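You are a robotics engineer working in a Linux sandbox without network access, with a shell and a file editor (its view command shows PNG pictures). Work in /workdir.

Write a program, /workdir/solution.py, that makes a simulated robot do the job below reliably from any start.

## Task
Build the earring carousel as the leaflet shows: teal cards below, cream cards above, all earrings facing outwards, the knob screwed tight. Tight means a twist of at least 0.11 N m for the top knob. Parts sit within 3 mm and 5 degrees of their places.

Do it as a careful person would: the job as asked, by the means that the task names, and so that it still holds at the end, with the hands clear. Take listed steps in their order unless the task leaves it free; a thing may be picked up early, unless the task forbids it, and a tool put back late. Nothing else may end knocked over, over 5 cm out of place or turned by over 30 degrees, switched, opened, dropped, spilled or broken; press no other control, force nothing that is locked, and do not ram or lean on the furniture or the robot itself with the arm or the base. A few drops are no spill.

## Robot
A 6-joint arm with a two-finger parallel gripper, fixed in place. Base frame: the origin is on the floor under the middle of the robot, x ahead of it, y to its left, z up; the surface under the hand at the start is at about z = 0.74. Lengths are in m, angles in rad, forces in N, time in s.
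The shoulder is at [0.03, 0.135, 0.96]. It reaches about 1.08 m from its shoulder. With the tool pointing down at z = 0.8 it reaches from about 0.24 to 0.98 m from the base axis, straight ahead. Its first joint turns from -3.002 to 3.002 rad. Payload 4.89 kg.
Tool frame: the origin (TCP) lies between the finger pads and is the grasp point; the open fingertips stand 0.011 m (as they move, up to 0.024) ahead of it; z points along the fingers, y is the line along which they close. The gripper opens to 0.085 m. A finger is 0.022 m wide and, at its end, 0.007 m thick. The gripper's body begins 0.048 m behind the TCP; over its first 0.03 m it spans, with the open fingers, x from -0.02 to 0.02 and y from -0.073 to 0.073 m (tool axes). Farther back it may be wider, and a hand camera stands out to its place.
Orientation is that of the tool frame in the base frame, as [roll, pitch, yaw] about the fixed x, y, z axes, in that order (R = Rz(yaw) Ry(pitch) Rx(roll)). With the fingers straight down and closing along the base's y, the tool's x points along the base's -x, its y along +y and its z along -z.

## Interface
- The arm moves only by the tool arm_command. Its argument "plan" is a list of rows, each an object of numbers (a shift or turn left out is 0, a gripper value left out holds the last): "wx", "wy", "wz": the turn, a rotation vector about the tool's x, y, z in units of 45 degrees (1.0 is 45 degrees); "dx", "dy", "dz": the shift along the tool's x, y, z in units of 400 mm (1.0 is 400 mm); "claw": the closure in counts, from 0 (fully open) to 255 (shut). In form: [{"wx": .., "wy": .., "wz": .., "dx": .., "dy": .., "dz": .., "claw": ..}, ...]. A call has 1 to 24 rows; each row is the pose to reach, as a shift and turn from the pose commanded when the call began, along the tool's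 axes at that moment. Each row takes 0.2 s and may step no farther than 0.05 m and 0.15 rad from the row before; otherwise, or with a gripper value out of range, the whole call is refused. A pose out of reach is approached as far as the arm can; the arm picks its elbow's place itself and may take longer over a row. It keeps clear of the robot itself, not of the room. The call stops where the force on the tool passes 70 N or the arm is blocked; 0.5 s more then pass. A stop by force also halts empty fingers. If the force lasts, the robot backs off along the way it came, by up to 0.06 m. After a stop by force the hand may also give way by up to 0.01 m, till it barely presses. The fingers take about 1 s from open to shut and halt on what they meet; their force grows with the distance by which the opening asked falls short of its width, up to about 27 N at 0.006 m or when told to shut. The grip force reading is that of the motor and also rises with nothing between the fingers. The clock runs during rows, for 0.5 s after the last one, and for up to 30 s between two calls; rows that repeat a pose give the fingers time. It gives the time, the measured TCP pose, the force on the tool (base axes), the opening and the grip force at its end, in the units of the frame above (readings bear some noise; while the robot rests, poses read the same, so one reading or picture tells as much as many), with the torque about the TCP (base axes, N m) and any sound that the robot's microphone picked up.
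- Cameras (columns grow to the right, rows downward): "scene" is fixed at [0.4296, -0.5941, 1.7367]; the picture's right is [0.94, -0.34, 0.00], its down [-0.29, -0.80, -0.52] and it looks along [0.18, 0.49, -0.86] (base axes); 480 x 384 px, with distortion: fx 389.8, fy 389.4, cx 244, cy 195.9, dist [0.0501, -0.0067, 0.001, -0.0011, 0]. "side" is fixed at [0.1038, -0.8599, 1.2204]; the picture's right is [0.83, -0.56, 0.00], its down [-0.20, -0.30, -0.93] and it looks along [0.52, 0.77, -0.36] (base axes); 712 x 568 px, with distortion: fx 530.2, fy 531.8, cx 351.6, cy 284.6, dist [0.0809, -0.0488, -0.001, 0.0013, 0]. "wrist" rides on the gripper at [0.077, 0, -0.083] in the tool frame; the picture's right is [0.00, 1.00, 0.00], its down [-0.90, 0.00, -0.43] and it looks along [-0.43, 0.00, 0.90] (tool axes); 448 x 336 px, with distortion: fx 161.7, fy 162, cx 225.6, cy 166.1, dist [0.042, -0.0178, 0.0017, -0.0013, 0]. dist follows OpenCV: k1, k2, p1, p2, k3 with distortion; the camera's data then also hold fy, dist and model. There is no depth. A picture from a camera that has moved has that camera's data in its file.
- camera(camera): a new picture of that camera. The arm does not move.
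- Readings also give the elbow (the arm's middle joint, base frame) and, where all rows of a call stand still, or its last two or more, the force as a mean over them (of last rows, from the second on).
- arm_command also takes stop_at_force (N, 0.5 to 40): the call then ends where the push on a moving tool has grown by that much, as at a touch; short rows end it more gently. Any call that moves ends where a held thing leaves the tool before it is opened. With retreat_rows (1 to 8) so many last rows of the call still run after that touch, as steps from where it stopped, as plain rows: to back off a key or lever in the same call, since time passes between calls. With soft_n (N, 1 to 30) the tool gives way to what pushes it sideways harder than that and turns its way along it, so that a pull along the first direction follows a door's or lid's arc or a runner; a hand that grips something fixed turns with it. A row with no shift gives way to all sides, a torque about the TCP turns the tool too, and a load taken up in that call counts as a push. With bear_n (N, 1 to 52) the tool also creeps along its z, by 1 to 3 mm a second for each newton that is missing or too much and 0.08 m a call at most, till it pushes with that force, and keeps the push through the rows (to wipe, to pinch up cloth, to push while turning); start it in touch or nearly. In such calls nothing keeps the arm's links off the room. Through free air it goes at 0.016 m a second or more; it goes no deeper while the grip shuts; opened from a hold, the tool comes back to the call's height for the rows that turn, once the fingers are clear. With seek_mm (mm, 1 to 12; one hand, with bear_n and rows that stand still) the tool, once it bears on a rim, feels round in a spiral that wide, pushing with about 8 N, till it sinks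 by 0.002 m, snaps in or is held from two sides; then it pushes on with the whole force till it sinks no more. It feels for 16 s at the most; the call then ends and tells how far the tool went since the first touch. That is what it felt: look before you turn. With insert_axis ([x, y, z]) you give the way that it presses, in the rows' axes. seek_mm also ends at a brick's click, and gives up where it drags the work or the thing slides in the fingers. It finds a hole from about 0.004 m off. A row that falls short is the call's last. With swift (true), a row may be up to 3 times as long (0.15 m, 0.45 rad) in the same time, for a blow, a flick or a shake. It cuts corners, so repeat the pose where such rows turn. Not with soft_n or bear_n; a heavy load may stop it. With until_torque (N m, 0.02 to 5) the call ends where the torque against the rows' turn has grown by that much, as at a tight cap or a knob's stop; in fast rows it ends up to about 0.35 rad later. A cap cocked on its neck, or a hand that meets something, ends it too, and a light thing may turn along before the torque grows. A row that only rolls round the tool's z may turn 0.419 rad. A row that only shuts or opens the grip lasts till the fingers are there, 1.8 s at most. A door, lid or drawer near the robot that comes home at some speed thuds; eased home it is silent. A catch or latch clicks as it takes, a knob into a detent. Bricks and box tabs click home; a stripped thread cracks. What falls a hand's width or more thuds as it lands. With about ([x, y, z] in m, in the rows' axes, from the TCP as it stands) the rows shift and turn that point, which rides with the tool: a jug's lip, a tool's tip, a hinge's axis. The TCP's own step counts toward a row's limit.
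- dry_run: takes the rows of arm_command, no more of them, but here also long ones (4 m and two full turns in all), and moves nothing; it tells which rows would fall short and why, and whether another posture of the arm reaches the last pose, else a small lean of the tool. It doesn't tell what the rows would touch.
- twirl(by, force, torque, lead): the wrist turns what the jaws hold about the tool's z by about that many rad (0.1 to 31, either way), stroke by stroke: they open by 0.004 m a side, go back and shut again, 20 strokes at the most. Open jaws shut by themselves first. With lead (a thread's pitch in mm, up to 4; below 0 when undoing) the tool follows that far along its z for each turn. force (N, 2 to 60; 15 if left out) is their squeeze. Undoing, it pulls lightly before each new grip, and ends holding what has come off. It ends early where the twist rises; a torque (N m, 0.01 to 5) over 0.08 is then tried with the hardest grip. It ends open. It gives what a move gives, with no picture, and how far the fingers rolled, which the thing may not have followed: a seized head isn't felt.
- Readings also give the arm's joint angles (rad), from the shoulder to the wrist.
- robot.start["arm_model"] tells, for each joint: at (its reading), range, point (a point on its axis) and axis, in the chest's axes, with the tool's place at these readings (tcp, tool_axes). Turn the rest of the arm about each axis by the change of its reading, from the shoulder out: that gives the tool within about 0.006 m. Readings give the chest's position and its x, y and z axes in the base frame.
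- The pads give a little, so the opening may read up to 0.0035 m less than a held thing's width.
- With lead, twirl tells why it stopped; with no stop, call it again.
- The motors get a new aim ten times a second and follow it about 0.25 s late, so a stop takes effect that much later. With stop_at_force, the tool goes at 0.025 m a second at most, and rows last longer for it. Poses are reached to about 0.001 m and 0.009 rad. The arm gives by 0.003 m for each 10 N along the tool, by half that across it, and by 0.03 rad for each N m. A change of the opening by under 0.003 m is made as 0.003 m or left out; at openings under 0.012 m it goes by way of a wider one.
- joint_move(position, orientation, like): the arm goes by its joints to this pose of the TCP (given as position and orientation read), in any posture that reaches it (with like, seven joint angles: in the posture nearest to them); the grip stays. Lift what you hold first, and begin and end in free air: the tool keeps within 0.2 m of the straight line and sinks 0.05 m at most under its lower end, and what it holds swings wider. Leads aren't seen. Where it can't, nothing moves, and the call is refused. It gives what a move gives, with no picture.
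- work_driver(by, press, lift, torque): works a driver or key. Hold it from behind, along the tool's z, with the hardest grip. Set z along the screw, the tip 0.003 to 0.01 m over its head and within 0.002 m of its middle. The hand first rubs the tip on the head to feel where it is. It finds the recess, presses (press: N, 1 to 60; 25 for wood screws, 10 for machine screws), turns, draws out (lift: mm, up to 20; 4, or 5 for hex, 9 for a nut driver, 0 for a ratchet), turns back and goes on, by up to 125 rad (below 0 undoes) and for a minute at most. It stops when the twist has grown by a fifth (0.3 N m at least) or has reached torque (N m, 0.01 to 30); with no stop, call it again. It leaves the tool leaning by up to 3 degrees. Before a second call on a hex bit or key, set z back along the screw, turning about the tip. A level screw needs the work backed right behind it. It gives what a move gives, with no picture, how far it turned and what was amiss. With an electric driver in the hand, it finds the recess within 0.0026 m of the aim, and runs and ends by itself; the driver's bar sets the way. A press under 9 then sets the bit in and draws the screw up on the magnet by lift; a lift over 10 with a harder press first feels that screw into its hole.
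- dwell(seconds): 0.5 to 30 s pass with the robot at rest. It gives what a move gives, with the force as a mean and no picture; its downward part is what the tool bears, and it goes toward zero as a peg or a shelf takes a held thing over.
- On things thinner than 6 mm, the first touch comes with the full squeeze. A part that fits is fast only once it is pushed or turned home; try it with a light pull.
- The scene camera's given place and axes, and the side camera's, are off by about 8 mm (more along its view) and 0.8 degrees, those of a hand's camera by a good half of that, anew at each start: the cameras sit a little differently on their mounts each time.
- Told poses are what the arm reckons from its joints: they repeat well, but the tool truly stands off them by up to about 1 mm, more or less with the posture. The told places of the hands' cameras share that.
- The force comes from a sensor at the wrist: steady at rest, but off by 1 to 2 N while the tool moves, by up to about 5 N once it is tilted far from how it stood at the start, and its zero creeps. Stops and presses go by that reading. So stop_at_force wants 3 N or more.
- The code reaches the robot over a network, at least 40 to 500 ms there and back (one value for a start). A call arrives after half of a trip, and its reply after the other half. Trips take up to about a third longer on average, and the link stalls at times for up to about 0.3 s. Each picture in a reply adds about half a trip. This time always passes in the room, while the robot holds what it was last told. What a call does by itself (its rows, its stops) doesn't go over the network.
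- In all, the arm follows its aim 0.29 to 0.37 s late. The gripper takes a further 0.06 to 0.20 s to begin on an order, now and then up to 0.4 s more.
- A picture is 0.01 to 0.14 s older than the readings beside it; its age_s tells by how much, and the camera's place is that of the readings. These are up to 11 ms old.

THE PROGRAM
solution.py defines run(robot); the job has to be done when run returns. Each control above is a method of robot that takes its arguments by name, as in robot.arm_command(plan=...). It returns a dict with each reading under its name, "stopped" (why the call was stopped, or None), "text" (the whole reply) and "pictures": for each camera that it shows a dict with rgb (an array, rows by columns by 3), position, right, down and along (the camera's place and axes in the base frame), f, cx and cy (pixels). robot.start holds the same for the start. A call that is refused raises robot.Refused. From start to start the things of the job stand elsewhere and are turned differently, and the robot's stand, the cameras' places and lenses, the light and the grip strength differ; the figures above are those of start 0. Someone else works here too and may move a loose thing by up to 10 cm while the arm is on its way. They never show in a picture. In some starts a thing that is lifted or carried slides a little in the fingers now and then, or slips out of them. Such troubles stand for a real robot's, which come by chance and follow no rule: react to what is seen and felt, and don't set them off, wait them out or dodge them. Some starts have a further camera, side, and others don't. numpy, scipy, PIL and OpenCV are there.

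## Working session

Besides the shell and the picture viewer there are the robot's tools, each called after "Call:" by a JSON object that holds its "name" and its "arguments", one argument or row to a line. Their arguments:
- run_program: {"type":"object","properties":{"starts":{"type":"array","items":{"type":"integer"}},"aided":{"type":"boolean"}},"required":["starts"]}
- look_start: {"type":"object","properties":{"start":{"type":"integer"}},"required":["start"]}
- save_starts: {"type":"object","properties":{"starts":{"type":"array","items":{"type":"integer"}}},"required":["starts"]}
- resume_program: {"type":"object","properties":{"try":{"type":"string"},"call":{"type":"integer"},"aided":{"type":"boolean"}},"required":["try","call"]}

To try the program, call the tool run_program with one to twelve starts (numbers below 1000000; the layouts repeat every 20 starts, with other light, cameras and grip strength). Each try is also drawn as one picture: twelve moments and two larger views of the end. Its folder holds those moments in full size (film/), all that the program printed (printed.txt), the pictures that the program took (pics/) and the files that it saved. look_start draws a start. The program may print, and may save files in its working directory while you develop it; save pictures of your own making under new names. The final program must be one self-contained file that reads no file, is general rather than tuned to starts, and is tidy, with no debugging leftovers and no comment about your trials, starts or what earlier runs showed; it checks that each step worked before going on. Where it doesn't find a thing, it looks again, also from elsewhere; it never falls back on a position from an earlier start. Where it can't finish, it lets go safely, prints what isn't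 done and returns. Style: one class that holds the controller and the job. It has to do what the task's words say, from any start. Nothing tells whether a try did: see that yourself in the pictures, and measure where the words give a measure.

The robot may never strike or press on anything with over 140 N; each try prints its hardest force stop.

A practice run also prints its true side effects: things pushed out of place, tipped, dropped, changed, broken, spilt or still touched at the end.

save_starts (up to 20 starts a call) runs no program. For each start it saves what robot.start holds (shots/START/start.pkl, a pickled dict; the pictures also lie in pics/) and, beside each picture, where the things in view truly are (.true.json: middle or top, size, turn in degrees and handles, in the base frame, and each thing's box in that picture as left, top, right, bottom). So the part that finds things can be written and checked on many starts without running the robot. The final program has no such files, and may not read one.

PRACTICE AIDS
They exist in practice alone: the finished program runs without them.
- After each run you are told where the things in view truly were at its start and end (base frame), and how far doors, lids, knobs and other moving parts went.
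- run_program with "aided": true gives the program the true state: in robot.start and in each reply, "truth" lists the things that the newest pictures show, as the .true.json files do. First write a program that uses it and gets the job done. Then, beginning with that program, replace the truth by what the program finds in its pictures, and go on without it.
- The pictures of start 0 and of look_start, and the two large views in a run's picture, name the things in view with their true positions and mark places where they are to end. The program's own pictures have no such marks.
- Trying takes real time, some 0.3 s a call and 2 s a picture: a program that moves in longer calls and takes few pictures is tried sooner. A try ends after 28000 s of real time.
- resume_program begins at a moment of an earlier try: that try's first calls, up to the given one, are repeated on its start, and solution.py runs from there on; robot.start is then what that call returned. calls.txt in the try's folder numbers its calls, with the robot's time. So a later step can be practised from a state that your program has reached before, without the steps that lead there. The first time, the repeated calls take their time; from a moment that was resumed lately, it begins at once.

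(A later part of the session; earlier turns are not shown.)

```bash
cd /workdir && ls && wc -l src/*.py && cat src/a_geom.py src/b_vision.py
```

```text
__pycache__
an.py
base.py
calls.py
dev_dry.py
dev_geo.py
dev_survey.py
dev_wrap.py
e1.py
e2.py
e3.py
e4.py
e5.py
e6.py
e7.py
e8.py
e9.py
ed.py
final.py
geo0.py
mk.sh
mkexp.py
off.py
pics
runs
shots
show.py
solution.py
src
src_016
start0
t1.py
t10.py
t2.py
t3.py
t4.py
t5.py
t6.py
t7.py
t8.py
t9.py
t_map.py
t_seg.py
tl.py
v
vv.py
x1.txt
  256 src/a_geom.py
  385 src/b_vision.py
  280 src/c_arm.py
  431 src/d_see.py
  455 src/e_job.py
 1807 total
"""Builds the earring carousel: ring, large tier, teal cards, spacer, small tier, knob, cream cards.

Every part is a set of convex prisms. The same models serve to measure the parts in the hand camera's
pictures, to plan grips and paths that touch nothing, and to check each step. Poses are 4 x 4 matrices.
A part's origin is the middle of its underside, and a card's earrings face along its x axis.
"""
from functools import lru_cache
from itertools import product
from types import SimpleNamespace

import cv2
import numpy as np
from scipy import ndimage, sparse
from scipy.spatial import ConvexHull, cKDTree
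from scipy.spatial.transform import Rotation

MM = 0.001
DEG = np.pi / 180
QUARTER = np.pi / 2
DOWN = np.diag([-1.0, 1.0, -1.0, 1.0])


# ------------------------------------------------------------------------------------------------ poses

def shift(x=0.0, y=0.0, z=0.0):
    pose = np.eye(4)
    pose[:3, 3] = x, y, z
    return pose


def turn(x=0.0, y=0.0, z=0.0):
    """The pose that turns by this rotation vector."""
    pose = np.eye(4)
    pose[:3, :3] = cv2.Rodrigues(np.array([x, y, z], float))[0]
    return pose


def nudge(step):
    """The pose for a six-vector of shift and rotation vector."""
    return shift(*step[:3]) @ turn(*step[3:])


def inverse(pose):
    return np.linalg.inv(pose)


def step_between(a, b):
    """The six-vector that leads from pose a to pose b, along a's axes."""
    delta = inverse(a) @ b
    return np.r_[delta[:3, 3], Rotation.from_matrix(delta[:3, :3]).as_rotvec()]


def between(a, b, stride, angle):
    """Even steps from pose a to pose b, none longer than this stride or angle."""
    step = step_between(a, b)
    count = int(max(np.linalg.norm(step[:3]) / stride, np.linalg.norm(step[3:]) / angle)) + 1
    return [a @ nudge(step * k / count) for k in range(1, count + 1)]


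def apply(pose, points):
    return np.asarray(points) @ pose[:3, :3].T + pose[:3, 3]


def unit(vectors):
    return vectors / (np.linalg.norm(vectors, axis=-1, keepdims=True) + 1e-12)


def wrap(angle, period=2 * np.pi):
    return (angle + period / 2) % period - period / 2


def heading(pose):
    return np.arctan2(pose[1, 0], pose[0, 0])


def apart(a, b, axes=2):
    """The level distance between two poses, or with three axes the whole distance."""
    return np.linalg.norm(a[:axes, 3] - b[:axes, 3])


def leaning(pose):
    """The angle between a pose's z axis and the vertical."""
    return np.arccos(np.clip(pose[2, 2], -1, 1))


def centred(pose):
    """A part's pose in the tool frame once the pads have brought its axis midway between them."""
    upright = turn(*np.cross(pose[:3, 2], unit(pose[:3, 2] * [1, 0, 1])))
    return shift(*pose[:3, 3] * [1, 0, 1]) @ upright @ shift(*-pose[:3, 3]) @ pose


def hand_at(point, yaw, tilt=0.0):
    """The tool at a point, fingers down. Yaw 0 has the camera towards -x; a positive tilt lowers the camera."""
    return shift(*point) @ turn(z=yaw) @ turn(y=-tilt) @ DOWN


# ------------------------------------------------------------------------------------------------ shapes, sizes in mm

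def prism(outline, bottom, top):
    """Corners of an upright prism: first those of the bottom face, then those of the top face."""
    outline = np.asarray(outline, float)
    return np.vstack([np.c_[outline, np.full(len(outline), z)] for z in (bottom, top)]) * MM


def cylinder(radius, bottom, top):
    angles = np.linspace(0, 2 * np.pi, 64 if radius > 50 else 24, endpoint=False)
    return prism(radius * np.c_[np.cos(angles), np.sin(angles)], bottom, top)


def block(x0, x1, y0, y1, bottom, top):
    return prism([(x0, y0), (x1, y0), (x1, y1), (x0, y1)], bottom, top)


def skin(corners, gap):
    """Points on a prism's surface, about gap apart."""
    def between(a, b):
        count = int(np.linalg.norm(b - a, axis=1).max() / gap) + 2
        return (a + np.linspace(0, 1, count)[:, None, None] * (b - a)).reshape(-1, 3)

    low, high = (between(face, np.roll(face, 1, axis=0)) for face in np.split(corners, 2))
    points = np.vstack([corners, low, high, between(low, high),
                        between(low, low.mean(axis=0)), between(high, high.mean(axis=0))])
    return points[np.unique(np.round(points / gap), axis=0, return_index=True)[1]]


def solid(corners, material=None, gap=4 * MM):
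    """A convex prism. Its outline is looked for in pictures only if it has a material."""
    centre = corners.mean(axis=0)
    return SimpleNamespace(corners=corners, material=material, skin=skin(corners, gap), centre=centre,
                           radius=np.linalg.norm(corners - centre, axis=1).max(),
                           planes=np.unique(ConvexHull(corners).equations.round(6), axis=0))


def shape(solids, rims=(), **sizes):
    """A rigid model: its solids, and as (corners, kind) the rims of holes, slots and bright patches on their tops."""
    points = np.vstack([part.skin for part in solids])
    centre = (points.min(axis=0) + points.max(axis=0)) / 2
    return SimpleNamespace(solids=solids, rims=list(rims), skin=points, centre=centre,
                           extent=np.linalg.norm(points - centre, axis=1).max(), **sizes)


def tier_shape(radius, orbit, height):
    quarters = [turn(z=k * QUARTER) for k in range(4)]
    pockets = [solid(apply(q, block(orbit - 6, orbit + 6, -30, 30, 6, 21)), "walnut") for q in quarters]
    holes = [apply(q, block(orbit - 2.8, orbit + 2.8, -27.1, 27.1, 21, 21)) for q in quarters]
    holes.append(cylinder(5.5, height, height))
    return shape([solid(cylinder(radius, 0, 6), "walnut"), solid(cylinder(16, 6, height), "walnut")] + pockets,
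                 [(hole, "hollow") for hole in holes], radius=radius * MM, height=height * MM, width=32.8 * MM,
                 hold=(height - 25) * MM, waist=(height - 13) * MM, sag=20 * MM,
                 seats=[q @ shift(orbit * MM, 0, 6 * MM) for q in quarters])


def rack_shape():
    places = [68 * k for k in range(-2, 3)]
    return shape([solid(block(-25, 25, -170, 170, 0, 7.5), "oak")]
                 + [solid(block(-6, 6, y - 30, y + 30, 8, 23)) for y in places],
                 radius=25 * MM, height=23 * MM, seats=[shift(0, y * MM, 8 * MM) for y in places])


def card_shape(colour):
    return shape([solid(block(-1, 1, -26, 26, 0, 68), colour)], radius=26 * MM, height=68 * MM, width=2 * MM,
                 hold=54 * MM, sag=9 * MM)


def round_shape(radius, height, material, hold, bore=None):
    """A cylinder. Its ends are bevelled, so its outline is that of a slightly shorter one."""
    rims = [(cylinder(bore, height, height), "hollow")] if bore else []
    if material == "brass":
        rims.append((cylinder(radius - 0.4, height - 0.2, height - 0.2), "brass top"))
    return shape([solid(cylinder(radius, 0.8, height - 0.8), material)], rims,
                 radius=radius * MM, height=height * MM, width=(2 * radius + 0.8) * MM, hold=hold * MM,
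                 waist=height / 2 * MM, sag=min(height - hold - 2, 20) * MM)


SHAPES = {
    "foot": shape([solid(cylinder(69.2, 0, 15.5), "black"), solid(cylinder(5, 16, 191)), solid(cylinder(3, 191, 203))],
                  radius=70 * MM, height=203 * MM),
    "ring": round_shape(16, 10, "brass", hold=2, bore=5.5),
    "large tier": tier_shape(75, 58, 40),
    "spacer": round_shape(10.8, 55, "walnut", hold=30, bore=5.5),
    "small tier": tier_shape(58, 40, 70),
    "knob": round_shape(12.4, 18, "brass", hold=4),
    "rack": rack_shape(),
    "teal card": card_shape("teal"),
    "cream card": card_shape("cream"),
    "other card": card_shape(None),
    "table edge": shape([solid(block(-60, 0, -600, 600, -0.1, 0), "table")]),
}
SEAT_HEIGHT = {"ring": 16 * MM, "large tier": 26 * MM, "spacer": 66 * MM, "small tier": 121 * MM, "knob": 192 * MM}
STUD_LENGTH = 12 * MM
SLOT_DEPTH = 15 * MM
FULL_OPENING = 85 * MM


def make(name, pose, base=None):
    """A thing in the world. Its base is the rack, tier or foot that it sits in or on, or None if it is loose."""
    return SimpleNamespace(name=name, model=SHAPES[name], pose=pose, base=base, lost=False, done=False, face=None)


def middle(thing):
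    return apply(thing.pose, thing.model.centre)


def resting(model, rotation, point):
    """The pose in which a model, so turned, rests on a level top with its middle over a point of that top."""
    pose = rotation @ shift(*-model.centre)
    return shift(*point) @ shift(z=-apply(pose, model.skin)[:, 2].min()) @ pose


def turned_over(model):
    """The half turns about a model's middle: none, and about its x, y and z."""
    return [shift(*model.centre) @ turn(*np.pi * axis) @ shift(*-model.centre) for axis in np.eye(4, 3, -1)]


def overlap(a, b):
    """Whether the middle of either of two upright things lies over the other's base, or nearly."""
    def outside(inner, outer):
        planes = outer.model.solids[0].planes
        return (planes[np.abs(planes[:, 2]) < 0.5] @ inverse(outer.pose) @ inner.pose[:, 3]).max()

    return min(outside(a, b), outside(b, a)) < 10 * MM


def fingertip(opening):
    """How far the fingertips stand ahead of the TCP: they swing forward as they close."""
    return np.sqrt((57.5 * MM) ** 2 - (opening / 2 - 5.5 * MM) ** 2) - 33 * MM


@lru_cache(maxsize=None)
def hand_shape(opening):
    """The gripper in the tool frame, at an opening given in mm."""
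    def across(outline, half_width):
        return prism(outline, -half_width, half_width)[:, [2, 0, 1]]

    def lengthwise(outline, half_width):
        return prism(outline, -half_width, half_width)[:, [0, 2, 1]]

    half, tip = opening / 2, fingertip(opening * MM) / MM
    knuckle = np.array([62 + 7 * (opening / 85) ** 0.5 + 1, -62 - 28 * opening / 85])
    pads, backs, links = [], [], []
    for side in (np.array([1, 1]), np.array([-1, 1])):
        pad = [(half, tip), (half + 7, tip), (half + 7, tip - 37.5), (half, tip - 37.5)]
        back = [(half + 7, tip - 6), (half + 14, tip - 7), (half + 14, tip - 40), (half + 7, tip - 40)]
        link = [(half + 1, tip - 38), (half + 30, tip - 42), knuckle + (5 * opening / 85, 4),
                knuckle - (6, 6), (30, -92), (7, -80)]
        pads.append(solid(across(np.array(pad) * side, 11), "black"))
        backs.append(solid(across(np.array(back) * side, 8)))
        links.append(solid(across(np.array(link) * side, 18), gap=8 * MM))
    palm = solid(across([(-20, -48), (20, -48), (43, -83), (38, -105), (-38, -105), (-43, -83)], 18), gap=8 * MM)
    rear = [solid(corners, gap=8 * MM) for corners in (
        cylinder(39, -190, -104),
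        block(-56, -30, -17, 17, -123, -85),
        lengthwise([(77, -118), (100, -107), (90, -84), (63, -97)], 14),
        lengthwise([(36, -130), (72, -114), (68, -104), (36, -119)], 6))]
    return shape(pads + backs + links + [palm], fingers=np.vstack([s.skin for s in pads + backs]),
                 body=np.vstack([s.skin for s in links + [palm] + rear]))


# ------------------------------------------------------------------------------------------------ pictures

TABLE_COLOUR = np.array([128.0, 144.0, 162.0])
CREAM = unit(np.array([1.0, 0.94, 0.8]))
# For each material a measure of colour that rises where the material ends, and the least rise per pixel at an edge.
CONTRAST = {
    "walnut": (lambda c: c @ [-0.5, 0.0, 1.0], 8),
    "oak": (lambda c: c @ [-0.7, 0.0, 1.0], 8),
    "brass": (lambda c: c @ [-0.3, 0.0, 1.0], 6),
    "brass top": (lambda c: c @ [-1.0, 0.0, 0.5], 6),
    "black": (lambda c: c @ [0.2, 0.4, 0.4], 8),
    "hollow": (lambda c: c @ [0.8, 0.4, 0.0], 5),
    "table": (lambda c: c @ [1.0, 0.0, -1.0], 5),
    "teal": (lambda c: c @ [1.0, -0.5, -0.4], 5),
    "cream": (lambda c: np.linalg.norm(np.cross(c, CREAM), axis=-1) - 0.3 * c @ CREAM, 4),
}
# Each material's log(red / green), log(green / blue) and log brightness, and how much these vary.
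TONES = {
    "black": ((0.04, 0.01, 4.15), (0.05, 0.05, 0.35)),
    "walnut": ((0.27, 0.18, 4.1), (0.07, 0.12, 0.35)),
    "oak": ((0.19, 0.27, 4.65), (0.06, 0.1, 0.3)),
    "brass": ((0.15, 0.55, 4.7), (0.14, 0.25, 0.5)),
    "teal": ((-0.42, 0.06, 4.4), (0.2, 0.1, 0.4)),
    "cream": ((0.09, 0.1, 4.8), (0.06, 0.08, 0.4)),
}


def resemblance(colours, material):
    """How much each of these colours looks like a material, from 0 to 1."""
    red, green, blue = np.moveaxis(np.log(np.maximum(colours, 0) + 10), -1, 0)
    mean, spread = TONES[material]
    tones = np.stack([red - green, green - blue, (red + green + blue) / 3], axis=-1)
    return 1 / (1 + (np.sum(((tones - mean) / spread) ** 2, axis=-1) / 7) ** 2)


def likeness(colours, material):
    """How much a patch of colours looks like a material, from 0 to 1."""
    return resemblance(np.median(colours, axis=0), material) if len(colours) else 0.0


def pinhole(picture):
    """The picture without its lens distortion."""
    lens = np.array([[picture["f"], 0, picture["cx"]], [0, picture.get("fy", picture["f"]), picture["cy"]], [0, 0, 1]])
    rgb = np.asarray(picture["rgb"], np.float32)
    maps = cv2.initUndistortRectifyMap(lens, np.array(picture.get("dist", np.zeros(5)), float), None, lens,
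                                       rgb.shape[1::-1], cv2.CV_32FC1)
    valid = (maps[0] >= 0) & (maps[0] <= rgb.shape[1] - 1) & (maps[1] >= 0) & (maps[1] <= rgb.shape[0] - 1)
    return SimpleNamespace(rgb=cv2.remap(rgb, *maps, cv2.INTER_LANCZOS4, borderMode=cv2.BORDER_REPLICATE),
                           focal=lens.diagonal()[:2], centre=lens[:2, 2], valid=valid)


def project(view, points):
    """Pixels of points that are given in the camera's frame."""
    return points[..., :2] / np.maximum(points[..., 2:], 5 * MM) * view.focal + view.centre


def pick_pixels(mask, pixels):
    """The mask's values at these pixels; false outside the picture."""
    cells = np.round(pixels).astype(int)
    within = (cells >= 0).all(axis=-1) & (cells < mask.shape[::-1]).all(axis=-1)
    cells[~within] = 0
    return within & mask[cells[..., 1], cells[..., 0]]


def colours_at(view, pixels):
    """Colours at a two-dimensional array of pixels."""
    pixels = pixels.astype(np.float32)
    return cv2.remap(view.rgb, pixels[..., 0], pixels[..., 1], cv2.INTER_CUBIC, borderMode=cv2.BORDER_REPLICATE)


def cover(view, model, pose):
    """The pixels that a model covers, its pose given in the camera's frame."""
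    mask = np.zeros(view.valid.shape, np.uint8)
    for part in model.solids:
        points = apply(pose, part.corners)
        if points[:, 2].max() > 20 * MM:
            cv2.fillConvexPoly(mask, cv2.convexHull(np.round(project(view, points)).astype(np.int32)), 1)
< truncated lines 390-419 >
...points)
        columns, rows = np.clip(np.round(project(view, local)), 0, np.subtract(view.valid.shape[::-1], 1)).astype(int).T
        evidence = view.evidence[rows, columns].T * (local[..., 2] < view.depth[rows, columns].T + 3 * MM)
        size = np.abs(np.einsum("ni,nij->nj", unit(centres - view.camera[:3, 3]), rotations) @ facets.T).sum(axis=1)
        worth += size * np.where(points[..., 2] < floor - 2 * MM, -1, evidence).mean(axis=1)
        area += size * (evidence != 0).mean(axis=1)
    return worth, area


def best_silhouette(views, model, turns, centres, freedom, floor):
    """Breeds the best pose from seeds, varying them along and about the base axes that freedom names."""
    random = np.random.default_rng(0)
    for scale in np.geomspace(1, 0.05, 10):
        best = np.tile(np.argsort(-silhouette_worth(views, model, turns, centres, floor)[0])[:50], 20)
        steps = random.normal(size=(len(best), 6)) * np.repeat([8 * MM, 25 * DEG], 3) * scale * freedom
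        steps[:50] = 0
        turns, centres = Rotation.from_rotvec(steps[:, 3:]) * turns[best], centres[best] + steps[:, :3]
    return shift(*centres[0]) @ turn(*turns[0].as_rotvec()) @ shift(*-model.centre)


def pattern(face):
    """The share of a card's face that differs from its ground colour."""
    return np.mean(np.linalg.norm(face[np.isfinite(face[..., 0])], axis=-1) > 0.4) if np.isfinite(face).any() else 0.0


def correlation(a, b):
    """How alike two card faces are where both were seen, from -1 to 1."""
    both = np.isfinite(a + b)[..., 0]
    if both.sum() < 150:
        return 0.0
    a, b = (face[both] - face[both].mean(axis=0) for face in (a, b))
    return np.sum(a * b) / (np.linalg.norm(a) * np.linalg.norm(b))


def hidden(part, eye, points, margin, behind=False):
    """Which lines of sight pass through a solid before their point, or with behind anywhere. All in its frame."""
    rays = points - eye
    hit = np.linalg.norm(np.cross(unit(rays), part.centre - eye), axis=1) < part.radius + margin
    if hit.any():
        slope = rays[hit] @ part.planes[:, :3].T
        slope[np.abs(slope) < 1e-9] = 1e-9
        reach = (margin - part.planes[:, :3] @ eye - part.planes[:, 3]) / slope
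        enter, leave = np.where(slope < 0, reach, 0).max(axis=1), np.where(slope > 0, reach, np.inf).min(axis=1)
        hit[hit] = (enter < leave) & (behind | (enter < 1))
    return hit


def cut_near(corners, pose):
    """The corners of what is left of a prism in front of the camera."""
    depth = apply(pose, corners)[:, 2] - 20 * MM
    low, high = np.split(np.arange(len(corners)), 2)
    start, end = np.r_[low, high, low], np.r_[np.roll(low, 1), np.roll(high, 1), high]
    start, end = (ends[depth[start] * depth[end] < 0] for ends in (start, end))
    share = depth[start] / (depth[start] - depth[end])
    return np.vstack([corners[depth >= 0], corners[start] + share[:, None] * (corners[end] - corners[start])])


def outline(view, corners, pose):
    """Points along the outline of a convex body as the camera sees it, and their outward normals in the picture."""
    pixels = project(view, apply(pose, corners))
    start = cv2.convexHull(pixels.astype(np.float32), returnPoints=False)[:, 0]
    end = np.roll(start, -1)
    sides = pixels[end] - pixels[start]
    lengths = np.linalg.norm(sides, axis=1)
    counts = np.where(lengths > 1.0, np.clip(np.round(lengths / 2.5), 1, 40), 0).astype(int)
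    side = np.repeat(np.arange(len(start)), counts)
    share = (np.arange(len(side)) - np.repeat(np.cumsum(counts) - counts, counts) + 0.5) / counts[side]
    points = corners[start[side]] + share[:, None] * (corners[end[side]] - corners[start[side]])
    return points, unit(sides[side] @ np.array([[0.0, -1.0], [1.0, 0.0]]))


def unhidden(points, eye, pose, others, margin, material=None):
    """Which points of a model no other model hides, nor backs with the same material. Points and eye in its frame."""
    keep = np.ones(len(points), bool)
    for other, place in others:
        into = inverse(place) @ pose
        there, seen_from = apply(into, points), apply(into, eye)
        lifted = there + 1.5 * margin * unit(seen_from - there)
        for part in other.solids:
            keep &= ~hidden(part, seen_from, lifted, margin, behind=material is not None and part.material == material)
    return keep


def visible_edges(view, model, pose, others, hollows=True):
    """The edges of a model that should show in a view, as (points, normals, material).

    others lists (model, pose) of what may hide them. Poses are in the camera's frame.
    """
    eye = inverse(pose)[:3, 3]
    pieces = [(part.corners, part.material, part) for part in model.solids if part.material]
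    pieces += [(rim, kind, None) for rim, kind in model.rims
               if unit(eye - rim[0])[2] > 0.25 and (hollows or kind != "hollow")]
    edges = []
    for corners, material, owner in pieces:
        corners = cut_near(corners, pose)
        if len(corners) < 4:
            continue
        points, normals = outline(view, corners, pose)
        pixels = project(view, apply(pose, points))
        keep = pick_pixels(view.valid, pixels + 5 * normals) & pick_pixels(view.valid, pixels - 5 * normals)
        if material == "brass" and any(piece[1] == "brass top" for piece in pieces):
            keep &= points[:, 2] < corners[-1, 2] - MM
        if not keep.any():
            continue
        margin = 1.3 * np.linalg.norm(points.mean(axis=0) - eye) / view.focal[0]
        for part in model.solids:
            if part is not owner and (owner is not None or part.corners[:, 2].max() > corners[0, 2] + MM):
                keep &= ~hidden(part, eye, points, margin, behind=owner is not None)
        keep[keep] = unhidden(points[keep], eye, pose, others, margin, material)
        if keep.any():
            edges.append((points[keep], normals[keep], material))
    return edges


def visible_surface(view, model, pose, others):
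    """The pixels of points on a model's first solid that show in a view, away from the solid's outline."""
    base = model.solids[0]
    points = base.centre + 0.8 * (base.skin[::1 + len(base.skin) // 200] - base.centre)
    points = points[(apply(pose, points)[:, 2] > 15 * MM) & pick_pixels(view.valid, project(view, apply(pose, points)))]
    points = points[unhidden(points, inverse(pose)[:3, 3], pose, others, 2 * MM)]
    return project(view, apply(pose, points))


def find_edges(view, pixels, normals, material, reach):
    """How far along its normal each edge point truly lies, in pixels, and whether an edge was found there."""
    measure, least = CONTRAST[material]
    offsets = np.arange(-reach - 1.0, reach + 1.01, 0.25)
    line = pixels[:, None] + offsets[None, :, None] * normals[:, None]
    aside = 0.6 * normals[:, None, ::-1] * [1, -1]
    profile = measure((colours_at(view, line + aside) + colours_at(view, line - aside)) / 2)
    rise = 4 * ndimage.gaussian_filter1d(profile, 2.0, axis=1, order=1)[:, 3:-3]
    peak = np.clip(rise.argmax(axis=1), 1, rise.shape[1] - 2)
    before, top, after = (rise[np.arange(len(peak)), peak + k] for k in (-1, 0, 1))
    fraction = np.clip(0.5 * (before - after) / np.minimum(before - 2 * top + after, -1e-6), -1, 1)
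    return offsets[peak + 3] + 0.25 * fraction, (top >= np.maximum(before, after)) & (top > least)


def align(sights, spread, reaches):
    """Fits parameters so that models' edges meet those in the pictures.

    A sight is (view, model, place, others): place(parameters) is the model's pose in the camera's frame.
    spread is how far each parameter may plausibly be from zero. Glare and blur make all edges of a material seem
    to lie a little farther in or out, so that is fitted along. Returns the parameters, the number of edge points
    that were confirmed and the number that should have been.
    """
    count = len(spread)
    values, firmness = np.zeros(count), np.r_[spread, np.full(len(CONTRAST), 0.5)] ** -2
    for reach in reaches:
        rows, misses, expected = [np.zeros((0, len(firmness)))], [np.zeros(0)], 0
        for view, model, place, others in sights:
            pose = place(values)
            varied = [place(values + 1e-5 * change) for change in np.eye(count)]
            for points, normals, material in visible_edges(view, model, pose, others, hollows=reach <= 3):
                pixels = project(view, apply(pose, points))
                miss, found = find_edges(view, pixels, normals, material, reach)
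                slopes = [((project(view, apply(p, points)) - pixels) * normals).sum(axis=1) / 1e-5 for p in varied]
                rows.append(np.transpose(slopes + [np.full(len(miss), m == material) for m in CONTRAST])[found])
                misses.append(miss[found])
                expected += len(miss)
        rows, misses = np.vstack(rows), np.concatenate(misses)
        change = np.zeros(len(firmness))
        for scale in np.geomspace(reach, max(0.35, reach / 6), 5):
            weights = 1 / (1 + ((misses - rows @ change) / scale) ** 2) / 0.5 ** 2
            change = np.linalg.solve(rows.T * weights @ rows + np.diag(firmness),
                                     rows.T * weights @ misses - np.r_[values, np.zeros(len(CONTRAST))] * firmness)
        values = values + change[:count]
    return values, np.sum(np.abs(misses) < 0.9), expected


def even_regions(rgb, usable):
    """A picture's smoothed log colours, its regions of even colour as labels, and the size and tone of each region."""
    smooth = cv2.GaussianBlur(np.log(np.maximum(rgb, 0) + 12), (0, 0), 1.3)
    slope = np.sqrt(sum(cv2.Sobel(smooth, cv2.CV_32F, *d, scale=1 / 8) ** 2 for d in ((1, 0), (0, 1))).sum(axis=2))
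    regions = ndimage.label(ndimage.binary_opening((slope < 0.035) & usable, iterations=2))[0]
    sizes = np.bincount(regions.ravel())
    return smooth, regions, sizes, {k: np.median(smooth[regions == k], axis=0) for k in np.flatnonzero(sizes > 60) if k}


def white_balance(view):
    """Gains that give the table its usual colour. It is the bluest of the large even regions."""
    sizes, tones = even_regions(view.rgb, view.valid)[2:]
    main = max(tones, key=lambda k: tones[k] @ [-1, 0, 1] + 0.2 * np.log(sizes[k]))
    return (TABLE_COLOUR / (np.exp(tones[main]) - 12)).astype(np.float32)


def bare_table(rgb, usable):
    """The pixels that show the bare table."""
    def alike(change, darkest):
        bright = change.mean(axis=-1)
        return ((change @ [1, 0, -1] < 0.11) & (np.abs(change @ [1, -2, 1]) < 0.16) & (change @ [1, 0, -1] > -0.3)
                & (bright > darkest) & (bright < 0.3))

    smooth, regions, _, tones = even_regions(rgb, usable)
    usual = np.log(TABLE_COLOUR + 12)
    core = np.isin(regions, [k for k in tones if alike(tones[k] - usual, -0.55)])
    weight = cv2.GaussianBlur(core.astype(np.float32), (0, 0), 5)[..., None]
    nearby = (cv2.GaussianBlur(smooth * core[..., None], (0, 0), 5) + 1e-3 * usual) / (weight + 1e-3)
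    sharp = cv2.GaussianBlur(np.log(np.maximum(rgb, 0) + 12), (0, 0), 0.8)
    table = ndimage.binary_opening(usable & alike(sharp - nearby, -0.42))
    return ndimage.binary_propagation(core & table, mask=table)


# ------------------------------------------------------------------------------------------------ maps of the table

CELL = 4 * MM
MAP_CORNER = np.array([-0.3, -1.3])
MAP_SIZE = (425, 650)
MAP_POINTS = MAP_CORNER + CELL * np.stack(np.indices(MAP_SIZE), axis=-1)


def cells_of(points):
    """The map's cells under these points, as an index."""
    cells = np.clip(np.round((points[..., :2] - MAP_CORNER) / CELL), 0, np.subtract(MAP_SIZE, 1)).astype(int)
    return cells[..., 0], cells[..., 1]


def onto_map(view, camera, mask, height):
    """A mask of a picture, cast onto the level plane at a height."""
    lens = np.array([[view.focal[0], 0, view.centre[0]], [0, view.focal[1], view.centre[1]], [0, 0, 1]])
    plane = np.array([[0, CELL, MAP_CORNER[0]], [CELL, 0, MAP_CORNER[1]], [0, 0, height], [0, 0, 1]])
    return cv2.warpPerspective(mask.astype(np.float32), lens @ inverse(camera)[:3] @ plane, MAP_SIZE[::-1],
                               flags=cv2.INTER_LINEAR | cv2.WARP_INVERSE_MAP) > 0.5


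def depth_within(mask):
    """How far inside a map's mask each cell lies; below zero outside."""
    return CELL * (ndimage.distance_transform_edt(mask) - ndimage.distance_transform_edt(~mask))


def cheapest_path(cost, start, end):
    """A smooth path between two points over a map of costs."""
    cost, points = cost[::2, ::2], MAP_POINTS[::2, ::2].reshape(-1, 2)
    nodes = np.arange(cost.size).reshape(cost.shape)
    steps = [step for step in product(range(-2, 3), repeat=2) if np.gcd(*step) == 1]
    heads = np.concatenate([nodes[2:-2, 2:-2].ravel() for _ in steps])
    tails = np.concatenate([np.roll(nodes, step, (0, 1))[2:-2, 2:-2].ravel() for step in steps])
    weights = (cost.flat[heads] + cost.flat[tails]) * np.linalg.norm(points[heads] - points[tails], axis=1)
    first, last = (np.linalg.norm(points - point, axis=1).argmin() for point in (start, end))
    before = sparse.csgraph.dijkstra(sparse.csr_matrix((weights, (heads, tails)), (cost.size,) * 2), indices=first,
                                     return_predecessors=True)[1]
    trail = [last]
    while trail[0] != first:
        trail.insert(0, before[trail[0]])
    path = np.vstack([start, points[trail[1:-1]], end])
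    for _ in range(3):
        path[1:-1] = (path[:-2] + 2 * path[1:-1] + path[2:]) / 4
    return path


def lengths_along(points):
    return np.r_[0, np.cumsum(np.linalg.norm(np.diff(points, axis=0), axis=1) + 1e-9)]


def resample(points, marks, at):
    """Rows of points that lie at rising marks, interpolated at other marks."""
    return np.column_stack([np.interp(at, marks, column) for column in np.transpose(points)])


def footprint_peaks(taken, model, yaws, count):
    """The places and yaws at which a model's underside best matches the taken cells, with free cells around."""
    base = model.solids[0].corners
    half = int(np.linalg.norm(base, axis=1).max() / CELL) + 6
    scores = []
    for yaw in yaws:
        inner = np.zeros((2 * half + 1,) * 2, np.uint8)
        rim = (apply(turn(z=yaw), base)[:, 1::-1] / CELL + half) * 16
        cv2.fillConvexPoly(inner, cv2.convexHull(rim.astype(np.int32)), 1, shift=4)
        gap = ndimage.distance_transform_edt(1 - inner)
        core, around = ndimage.binary_erosion(inner), (gap > 1.5) & (gap < 4.5)
        scores.append(cv2.filter2D(taken.astype(np.float32), -1, core / core.sum() - around / around.sum()))
    best = np.max(scores, axis=0)
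    peaks = []
    while len(peaks) < count and best.max() > 0.3:
        cell = np.unravel_index(best.argmax(), MAP_SIZE)
        peaks.append((MAP_POINTS[cell], yaws[np.argmax([score[cell] for score in scores])]))
        best[np.linalg.norm(MAP_POINTS - MAP_POINTS[cell], axis=-1) < max(half * CELL * 0.6, 30 * MM)] = 0
    return peaks
```

```bash
cd /workdir && cat src/c_arm.py
```

```text
# ------------------------------------------------------------------------------------------------ the robot and its job

UPPER_ARM, FOREARM, WRIST_ASIDE, WRIST_LINK, WRIST_TO_TCP = 0.425, 0.392, 0.127, 0.1, 0.242
LINK_RADIUS = 0.05
SWING_LIMIT, ROLL_LIMIT = 1.8, 2.9
CAMERA_MOUNT = shift(0.077, 0, -0.083) @ turn(y=-25.5 * DEG) @ turn(z=QUARTER)
TABLE_HEIGHT = 0.74
TALLEST = 0.34
PEDESTAL = np.array([0.19, 0.19, 0.8])
ROWS_PER_CALL = 24
ROW_TURN = 0.125
ROW_UNITS = np.array([0.4, 0.4, 0.4, np.pi / 4, np.pi / 4, np.pi / 4])
ROOM = 20 * MM
HOVER = 40 * MM
SPARE = 18 * MM
TILTS = np.array([0, 15, -15, 30, -30, 40, -40, 48]) * DEG
WIDE_TILTS = np.array([0, 25, -25, 45, -45, 60, -60, 70, -70]) * DEG
YAWS = np.arange(16) * np.pi / 8
ATTEMPTS = 8
PRESS, PRESS_OPENING = 8.0, 16 * MM
OVERHANG, RUN_UP = 24 * MM, 55 * MM
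TIGHT = 0.16
# How far a pose may be off along and about its axes: on the table, a card in its slot, and between the pads.
LOOSE = np.array([10 * MM, 10 * MM, 0, 0, 0, 5 * DEG])
SLACK = np.array([0.3 * MM, 1 * MM, 0.5 * MM, 0.5 * DEG, 1 * DEG, 0.5 * DEG])
SLIDE = np.array([0.3 * MM, 0.3 * MM, 3 * MM, 0, 0.5 * DEG, 5 * DEG])
# Where to try next, in mm, when a part lands on a rim.
ROUND_OFFSETS = [(0, 0)] * 2 + [(r * np.cos(a), r * np.sin(a)) for r in (1.3, 2.6) for a in np.arange(0, 6, 1.05) + r]
CARD_OFFSETS = [(0, 0), (0, 1.6), (0, -1.6), (0, 3.2), (0, -3.2), (2, 0), (-2, 0), (0, 4.8), (0, -4.8)]


class CarouselBuilder:
    """Controls the arm, keeps track of the things on the table and builds the carousel."""

    def __init__(self, robot):
        self.robot = robot
        self.reading = robot.start
        self.shoulder = np.add(robot.start["chest position"], robot.start["arm_model"]["point"][0])
        self.aim = self.tool()
        self.opening = FULL_OPENING
        self.mount = CAMERA_MOUNT
        self.gains = white_balance(pinhole(robot.start["pictures"]["wrist"]))
        self.last_view = None
        self.table = TABLE_HEIGHT
        self.things = []
        self.missed = []
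        self.edge, self.edge_length = shift(-1, 0, TABLE_HEIGHT) @ turn(z=np.pi), 0.0
        self.free_table = np.zeros(MAP_SIZE, bool)
        self.clutter_gap = np.zeros(MAP_SIZE)
        self.clutter_top = np.full(MAP_SIZE, TABLE_HEIGHT + TALLEST)
        self.held = None
        self.in_hand = None

    # -------------------------------------------------------------------------------------------- the arm

    def tool(self):
        """The measured pose of the tool."""
        rotation = Rotation.from_euler("xyz", self.reading["orientation"]).as_rotvec()
        return shift(*self.reading["position"]) @ turn(*rotation)

    def wrist(self, pose):
        """The wrist at a tool pose: its place from the shoulder, the arm's swing, its link's way and its roll."""
        place = pose[:3, 3] - WRIST_TO_TCP * pose[:3, 2] - self.shoulder
        swing = np.arctan2(place[1], place[0]) - np.arcsin(min(WRIST_ASIDE / np.hypot(*place[:2]), 1))
        link = np.cross(pose[:3, 2], turn(z=swing)[:3, 1])
        return place, swing, link, np.arctan2(link @ pose[:3, 1], -link @ pose[:3, 0])

    def links(self, pose):
        """The arm at a tool pose: points along its links, its stretch and its wrist's roll. None if out of reach."""
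        wrist, swing, link, roll = self.wrist(pose)
        ahead, left, up = turn(z=swing)[:3, :3].T
        bend = wrist - WRIST_LINK * unit(link)
        end = bend - WRIST_ASIDE * left
        span = np.linalg.norm(end)
        if np.hypot(*wrist[:2]) < 0.27 or np.linalg.norm(link) < 0.45 or abs(swing) > SWING_LIMIT or not 0.2 < span < 0.806:
            return None
        rise = np.arctan2(end[2], end @ ahead) + np.arccos((UPPER_ARM ** 2 + span ** 2 - FOREARM ** 2)
                                                           / (2 * UPPER_ARM * span))
        elbow = UPPER_ARM * (np.cos(rise) * ahead + np.sin(rise) * up)
        if not -1.0 < np.arctan2((end - elbow) @ ahead, (end - elbow)[2]) % (2 * np.pi) + np.arctan2(link[2], link @ ahead) < 4.6:
            return None
        bones = [(0.135 * left, elbow + 0.135 * left), (elbow, end), (end - 0.03 * left, bend),
                 (bend - 0.03 * unit(link), wrist), (wrist - 0.03 * pose[:3, 2], wrist + 0.04 * pose[:3, 2])]
        points = np.vstack([np.linspace(a, b, int(np.linalg.norm(b - a) / 0.02) + 2) for a, b in bones])
        return SimpleNamespace(points=points + self.shoulder, span=span, roll=roll)

    def can_reach(self, pose):
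        posture = self.links(pose)
        return (posture is not None and abs(posture.roll) < ROLL_LIMIT
                and not any(np.all(np.abs(step_between(pose, other)) < [0.05] * 3 + [0.5] * 3) for other in self.missed))

    def drive(self, poses, openings=None, **options):
        """Runs the tool through these poses, one a row. Returns whether it went all the way."""
        rows = [(pose, opening) for a, b, opening in zip([self.aim] + poses, poses, openings or [None] * len(poses))
                for pose in between(a, b, 48 * MM, 0.14)]
        for first in range(0, len(rows), ROWS_PER_CALL):
            batch, plan = [pose for pose, _ in rows[first:first + ROWS_PER_CALL]], []
            for pose, opening in rows[first:first + ROWS_PER_CALL]:
                plan.append(dict(zip(("dx", "dy", "dz", "wx", "wy", "wz"), (step_between(self.aim, pose) / ROW_UNITS).tolist())))
                if opening is not None:
                    self.opening, plan[-1]["claw"] = opening, round(255 * (1 - opening / FULL_OPENING))
            self.reading = self.robot.arm_command(plan=plan, **options)
            stop = self.reading["stopped"]
            if stop and "as much as was asked" in stop:
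                way = unit(batch[-1][:3, 3] - self.aim[:3, 3])
                self.aim = shift(*way * (way @ (self.tool() - self.aim)[:3, 3])) @ self.aim
                return False
            if stop:
                self.aim = self.tool()
                raise RuntimeError(f"the arm {stop}")
            self.aim = batch[-1]
            if self.held and not self.gripping(self.held):
                raise RuntimeError(f"the {self.held.name} has left the fingers")
            if "bear_n" in options:
                self.aim = shift(z=self.tool()[2, 3] - self.aim[2, 3]) @ self.aim
            error = step_between(self.aim, self.tool())
            if np.linalg.norm(error[:3]) > 15 * MM or np.linalg.norm(error[3:]) > 4 * DEG:
                self.aim = self.tool()
                self.missed.append(poses[-1])
                raise RuntimeError("the arm did not get where it was sent")
            if not options and len(batch) > 3:
                # The commanded pose is only known by adding up the steps, so it is kept near the measured one.
                self.aim = self.aim @ nudge(error * np.where(np.abs(error) > [1.3 * MM] * 3 + [9e-3] * 3, 0.7, 0.2))
        return True

    def gripping(self, thing):
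        """Whether the fingers stand as far apart as they do on this thing."""
        return abs(self.reading["width"] - thing.model.width) < min(4 * MM, thing.model.width / 2)

    def glide(self, target, stride=20 * MM, **options):
        """Moves in a straight line. Returns whether it went all the way."""
        return self.drive(between(self.aim, target, stride, ROW_TURN), **options)

    def rise(self, height, stride=20 * MM):
        self.glide(self.within_reach(shift(z=height) @ self.aim), stride)

    def set_opening(self, opening):
        self.drive([self.aim] * 3, [opening] * 3)

    def within_reach(self, pose):
        """The pose, drawn towards the robot as far as it has to be."""
        inward = -unit(np.r_[pose[:2, 3] - self.shoulder[:2], 0])
        if np.hypot(*pose[:2, 3]) < 0.6:
            inward = -inward
        for distance in np.arange(0, 0.3, 4 * MM):
            if self.links(shift(*distance * inward) @ pose) is not None:
                return shift(*distance * inward) @ pose
        return pose

    def polar(self, pose):
        """A pose as distance and bearing from the first joint, height, yaw as the wrist counts it, and lean."""
        x, y = pose[:2, 3] - self.shoulder[:2]
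        axis = np.cross(pose[:3, 2], [0, 0, 1])
        lean = unit(axis) * np.arctan2(np.linalg.norm(axis), -pose[2, 2])
        _, swing, _, roll = self.wrist(pose)
        yaw = swing - roll + wrap(heading(turn(*-lean) @ pose @ DOWN) - swing + roll)
        return np.r_[np.hypot(x, y), np.arctan2(y, x), pose[2, 3], yaw, apply(turn(z=-yaw), lean)[:2]]

    def from_polar(self, point):
        distance, bearing, z, yaw, *lean = point
        x, y = self.shoulder[:2] + distance * np.array([np.cos(bearing), np.sin(bearing)])
        return shift(x, y, z) @ turn(z=yaw) @ turn(*lean) @ DOWN

    def along(self, corners, stride):
        """Poses along a path that is straight between polar corners, eased at both ends."""
        points = resample(corners, np.arange(len(corners)), np.linspace(0, len(corners) - 1, 4 * len(corners) + 20))
        fine = [self.within_reach(self.from_polar(point)) for point in points]
        steps = np.array([step_between(a, b) for a, b in zip(fine, fine[1:])])
        rows = np.r_[0, np.cumsum(np.maximum(np.linalg.norm(steps[:, :3], axis=1) / stride,
                                             np.linalg.norm(steps[:, 3:], axis=1) / ROW_TURN) + 1e-9)]
        count = int(rows[-1]) + 3
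        pace = np.cumsum(np.minimum(1, 0.4 * np.minimum(np.arange(1, count + 1), np.arange(count, 0, -1))))
        return [self.within_reach(self.from_polar(point)) for point in resample(points, rows, pace / pace[-1] * rows[-1])]

    def route(self, thing, start, end):
        """A level path for a thing between two points that leads over bare table as far as it can."""
        room = np.minimum(self.room(thing), 0.95 - np.linalg.norm(MAP_POINTS - self.shoulder[:2], axis=-1) + 0.1)
        return cheapest_path(1 + 10 * np.maximum(1 - room / (thing.model.radius + 2.5 * ROOM), 0) ** 2, start[:2], end[:2])

    def stations(self, origin, target):
        """Polar points of the way between two poses, before heights are chosen. A load keeps over bare table."""
        start, end = self.polar(origin), self.polar(target)
        # A hand that lies nearly level is brought upright before it turns.
        attitudes = [start[3:], *[[p[3], 0, 0] for p in (start, end) if np.hypot(*p[4:]) > 55 * DEG], end[3:]]
        attitudes = attitudes if np.abs(end - start)[3:].max() > 0.3 else [start[3:], end[3:]]
        turns = lengths_along(attitudes)
        shares = np.linspace(0, 1, int(max(apart(origin, target) / 0.015, turns[-1] / 0.15)) + 3)
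        points = np.c_[resample([start[:3], end[:3]], [0, 1], shares), resample(attitudes, turns, shares * turns[-1])]
        if self.held and apart(origin, target) > 30 * MM:
            centre = apply(self.in_hand, self.held.model.centre)
            path = self.route(self.held, apply(origin, centre), apply(target, centre))
            lengths = lengths_along(path)
            points[:, 3:] = resample(attitudes, turns, (1.25 * shares - 0.125) * turns[-1])
            for point, place in zip(points, resample(path, lengths, shares * lengths[-1])):
                x, y = place - self.from_polar(point)[:2, :3] @ centre - self.shoulder[:2]
                point[:2] = np.hypot(x, y), np.arctan2(y, x)
        return points

    def travel(self, target, opening=None):
        """Goes to the target, on the way no higher than it takes to keep clear."""
        widest, obstacles = max(self.opening, opening or 0), self.obstacles(self.held)
        ends = [(pose, self.gaps(pose, widest, obstacles, loaded=True)) for pose in (self.aim, target)]
        points = self.stations(self.aim, target)
        for point in points[1:-1]:
            pose = self.from_polar(point)
            least = np.min([np.minimum(gaps - MM + 0.15 * apart(pose, end), 0.75 * ROOM) for end, gaps in ends], axis=0)
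            for point[2] in np.arange(point[2], max(point[2] + MM, self.table + 0.5), 10 * MM):
                if np.all(self.gaps(self.within_reach(self.from_polar(point)), widest, obstacles, loaded=True) > least):
                    break
        heights = ndimage.maximum_filter1d(points[:, 2], 3)
        points[:, 2] = np.minimum(np.maximum.accumulate(heights), np.maximum.accumulate(heights[::-1])[::-1])
        corners = np.vstack([self.polar(self.aim), points, self.polar(target)])
        path = self.along(corners, (35 if self.held else 45) * MM) + [target]
        clear = np.argmax([pose[2, 3] > points[0, 2] - 10 * MM for pose in path])
        self.drive(path, [self.opening] * clear + [opening or self.opening] * (len(path) - clear))

    # -------------------------------------------------------------------------------------------- keeping clear

    def obstacles(self, but=None):
        points = [apply(thing.pose, thing.model.skin) for thing in self.things if thing is not but]
        return cKDTree(np.vstack(points + [np.zeros((1, 3))]))

    def table_top(self):
        """The cells of the map that lie on the table and under no clutter."""
        outward, sideways = np.moveaxis((MAP_POINTS - self.edge[:2, 3]) @ self.edge[:2, :2], -1, 0)
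        return (self.clutter_gap > 0) & (outward < 0) & (np.abs(sideways) < self.edge_length / 2)

    def room(self, but=None):
        """For each cell of the map, how far it is to anything but bare table; below zero inside such a thing."""
        taken = np.zeros(MAP_SIZE, np.uint8)
        for thing in self.things:
            if thing is not but:
                cells = np.stack(cells_of(apply(thing.pose, thing.model.skin))[::-1], axis=-1)
                cv2.fillConvexPoly(taken, cv2.convexHull(cells.astype(np.int32)), 1)
        return depth_within((taken == 0) & self.table_top())

    def gaps(self, pose, opening, obstacles, loaded=False):
        """The room left by fingers, hand, arm and load to the things, and by all of them to furniture and clutter."""
        posture = self.links(pose)
        if posture is None:
            return np.full(6, -1.0)
        hand, arm = hand_shape(round(opening / MM)), posture.points
        # Fingertips may come close to what a part stands on, so they count as a little higher than they are.
        fingers, body = apply(pose, hand.fingers) + [0, 0, 6 * MM], apply(pose, hand.body)
        load = body[:1]
        if loaded and self.held:
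            load = apply(pose @ self.in_hand, self.held.model.skin[::3])
            load = np.vstack([load, load - [0, 0, self.held.model.sag]])

        def to_things(points, radius=0.0):
            return obstacles.query(points, distance_upper_bound=ROOM + radius)[0].min() - radius

        def to_furniture(points, radius=0.0):
            to_table = apply(inverse(self.edge), points)[:, ::2].max(axis=1)
            return np.minimum(to_table, (np.abs(points) - PEDESTAL).max(axis=1)).min() - radius

        def to_clutter(points, radius=0.0):
            cells = cells_of(points)
            return np.maximum(self.clutter_gap[cells], points[:, 2] - self.clutter_top[cells]).min() - radius

        whole = np.vstack([fingers, body, load])
        return np.minimum(ROOM, [to_things(fingers), to_things(body), to_things(arm, LINK_RADIUS), to_things(load),
                                 *(min(to(whole), to(arm, LINK_RADIUS)) for to in (to_furniture, to_clutter))])

    def effort(self, pose, opening, obstacles, leeway=0.0):
        """How awkward a pose is; infinite if it can't be taken. Clutter is mapped too large: leeway allows for it."""
        if not self.can_reach(pose):
            return np.inf
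        gaps, posture = self.gaps(pose, opening, obstacles), self.links(pose)
        if min(gaps[:-1].min(), gaps[-1] + leeway) < 4 * MM:
            return np.inf
        return (2 * np.sum((1 - gaps / ROOM) ** 2) + 0.3 * max(abs(posture.roll) - 2, 0)
                + 10 * max(0.33 - posture.span, 0, posture.span - 0.77))

    def detour(self, pose):
        """A small cost for the way from where the hand is."""
        change = np.abs(self.polar(pose) - self.polar(self.aim))
        return 0.06 * change[3] + 0.3 * change[:3].sum()
```

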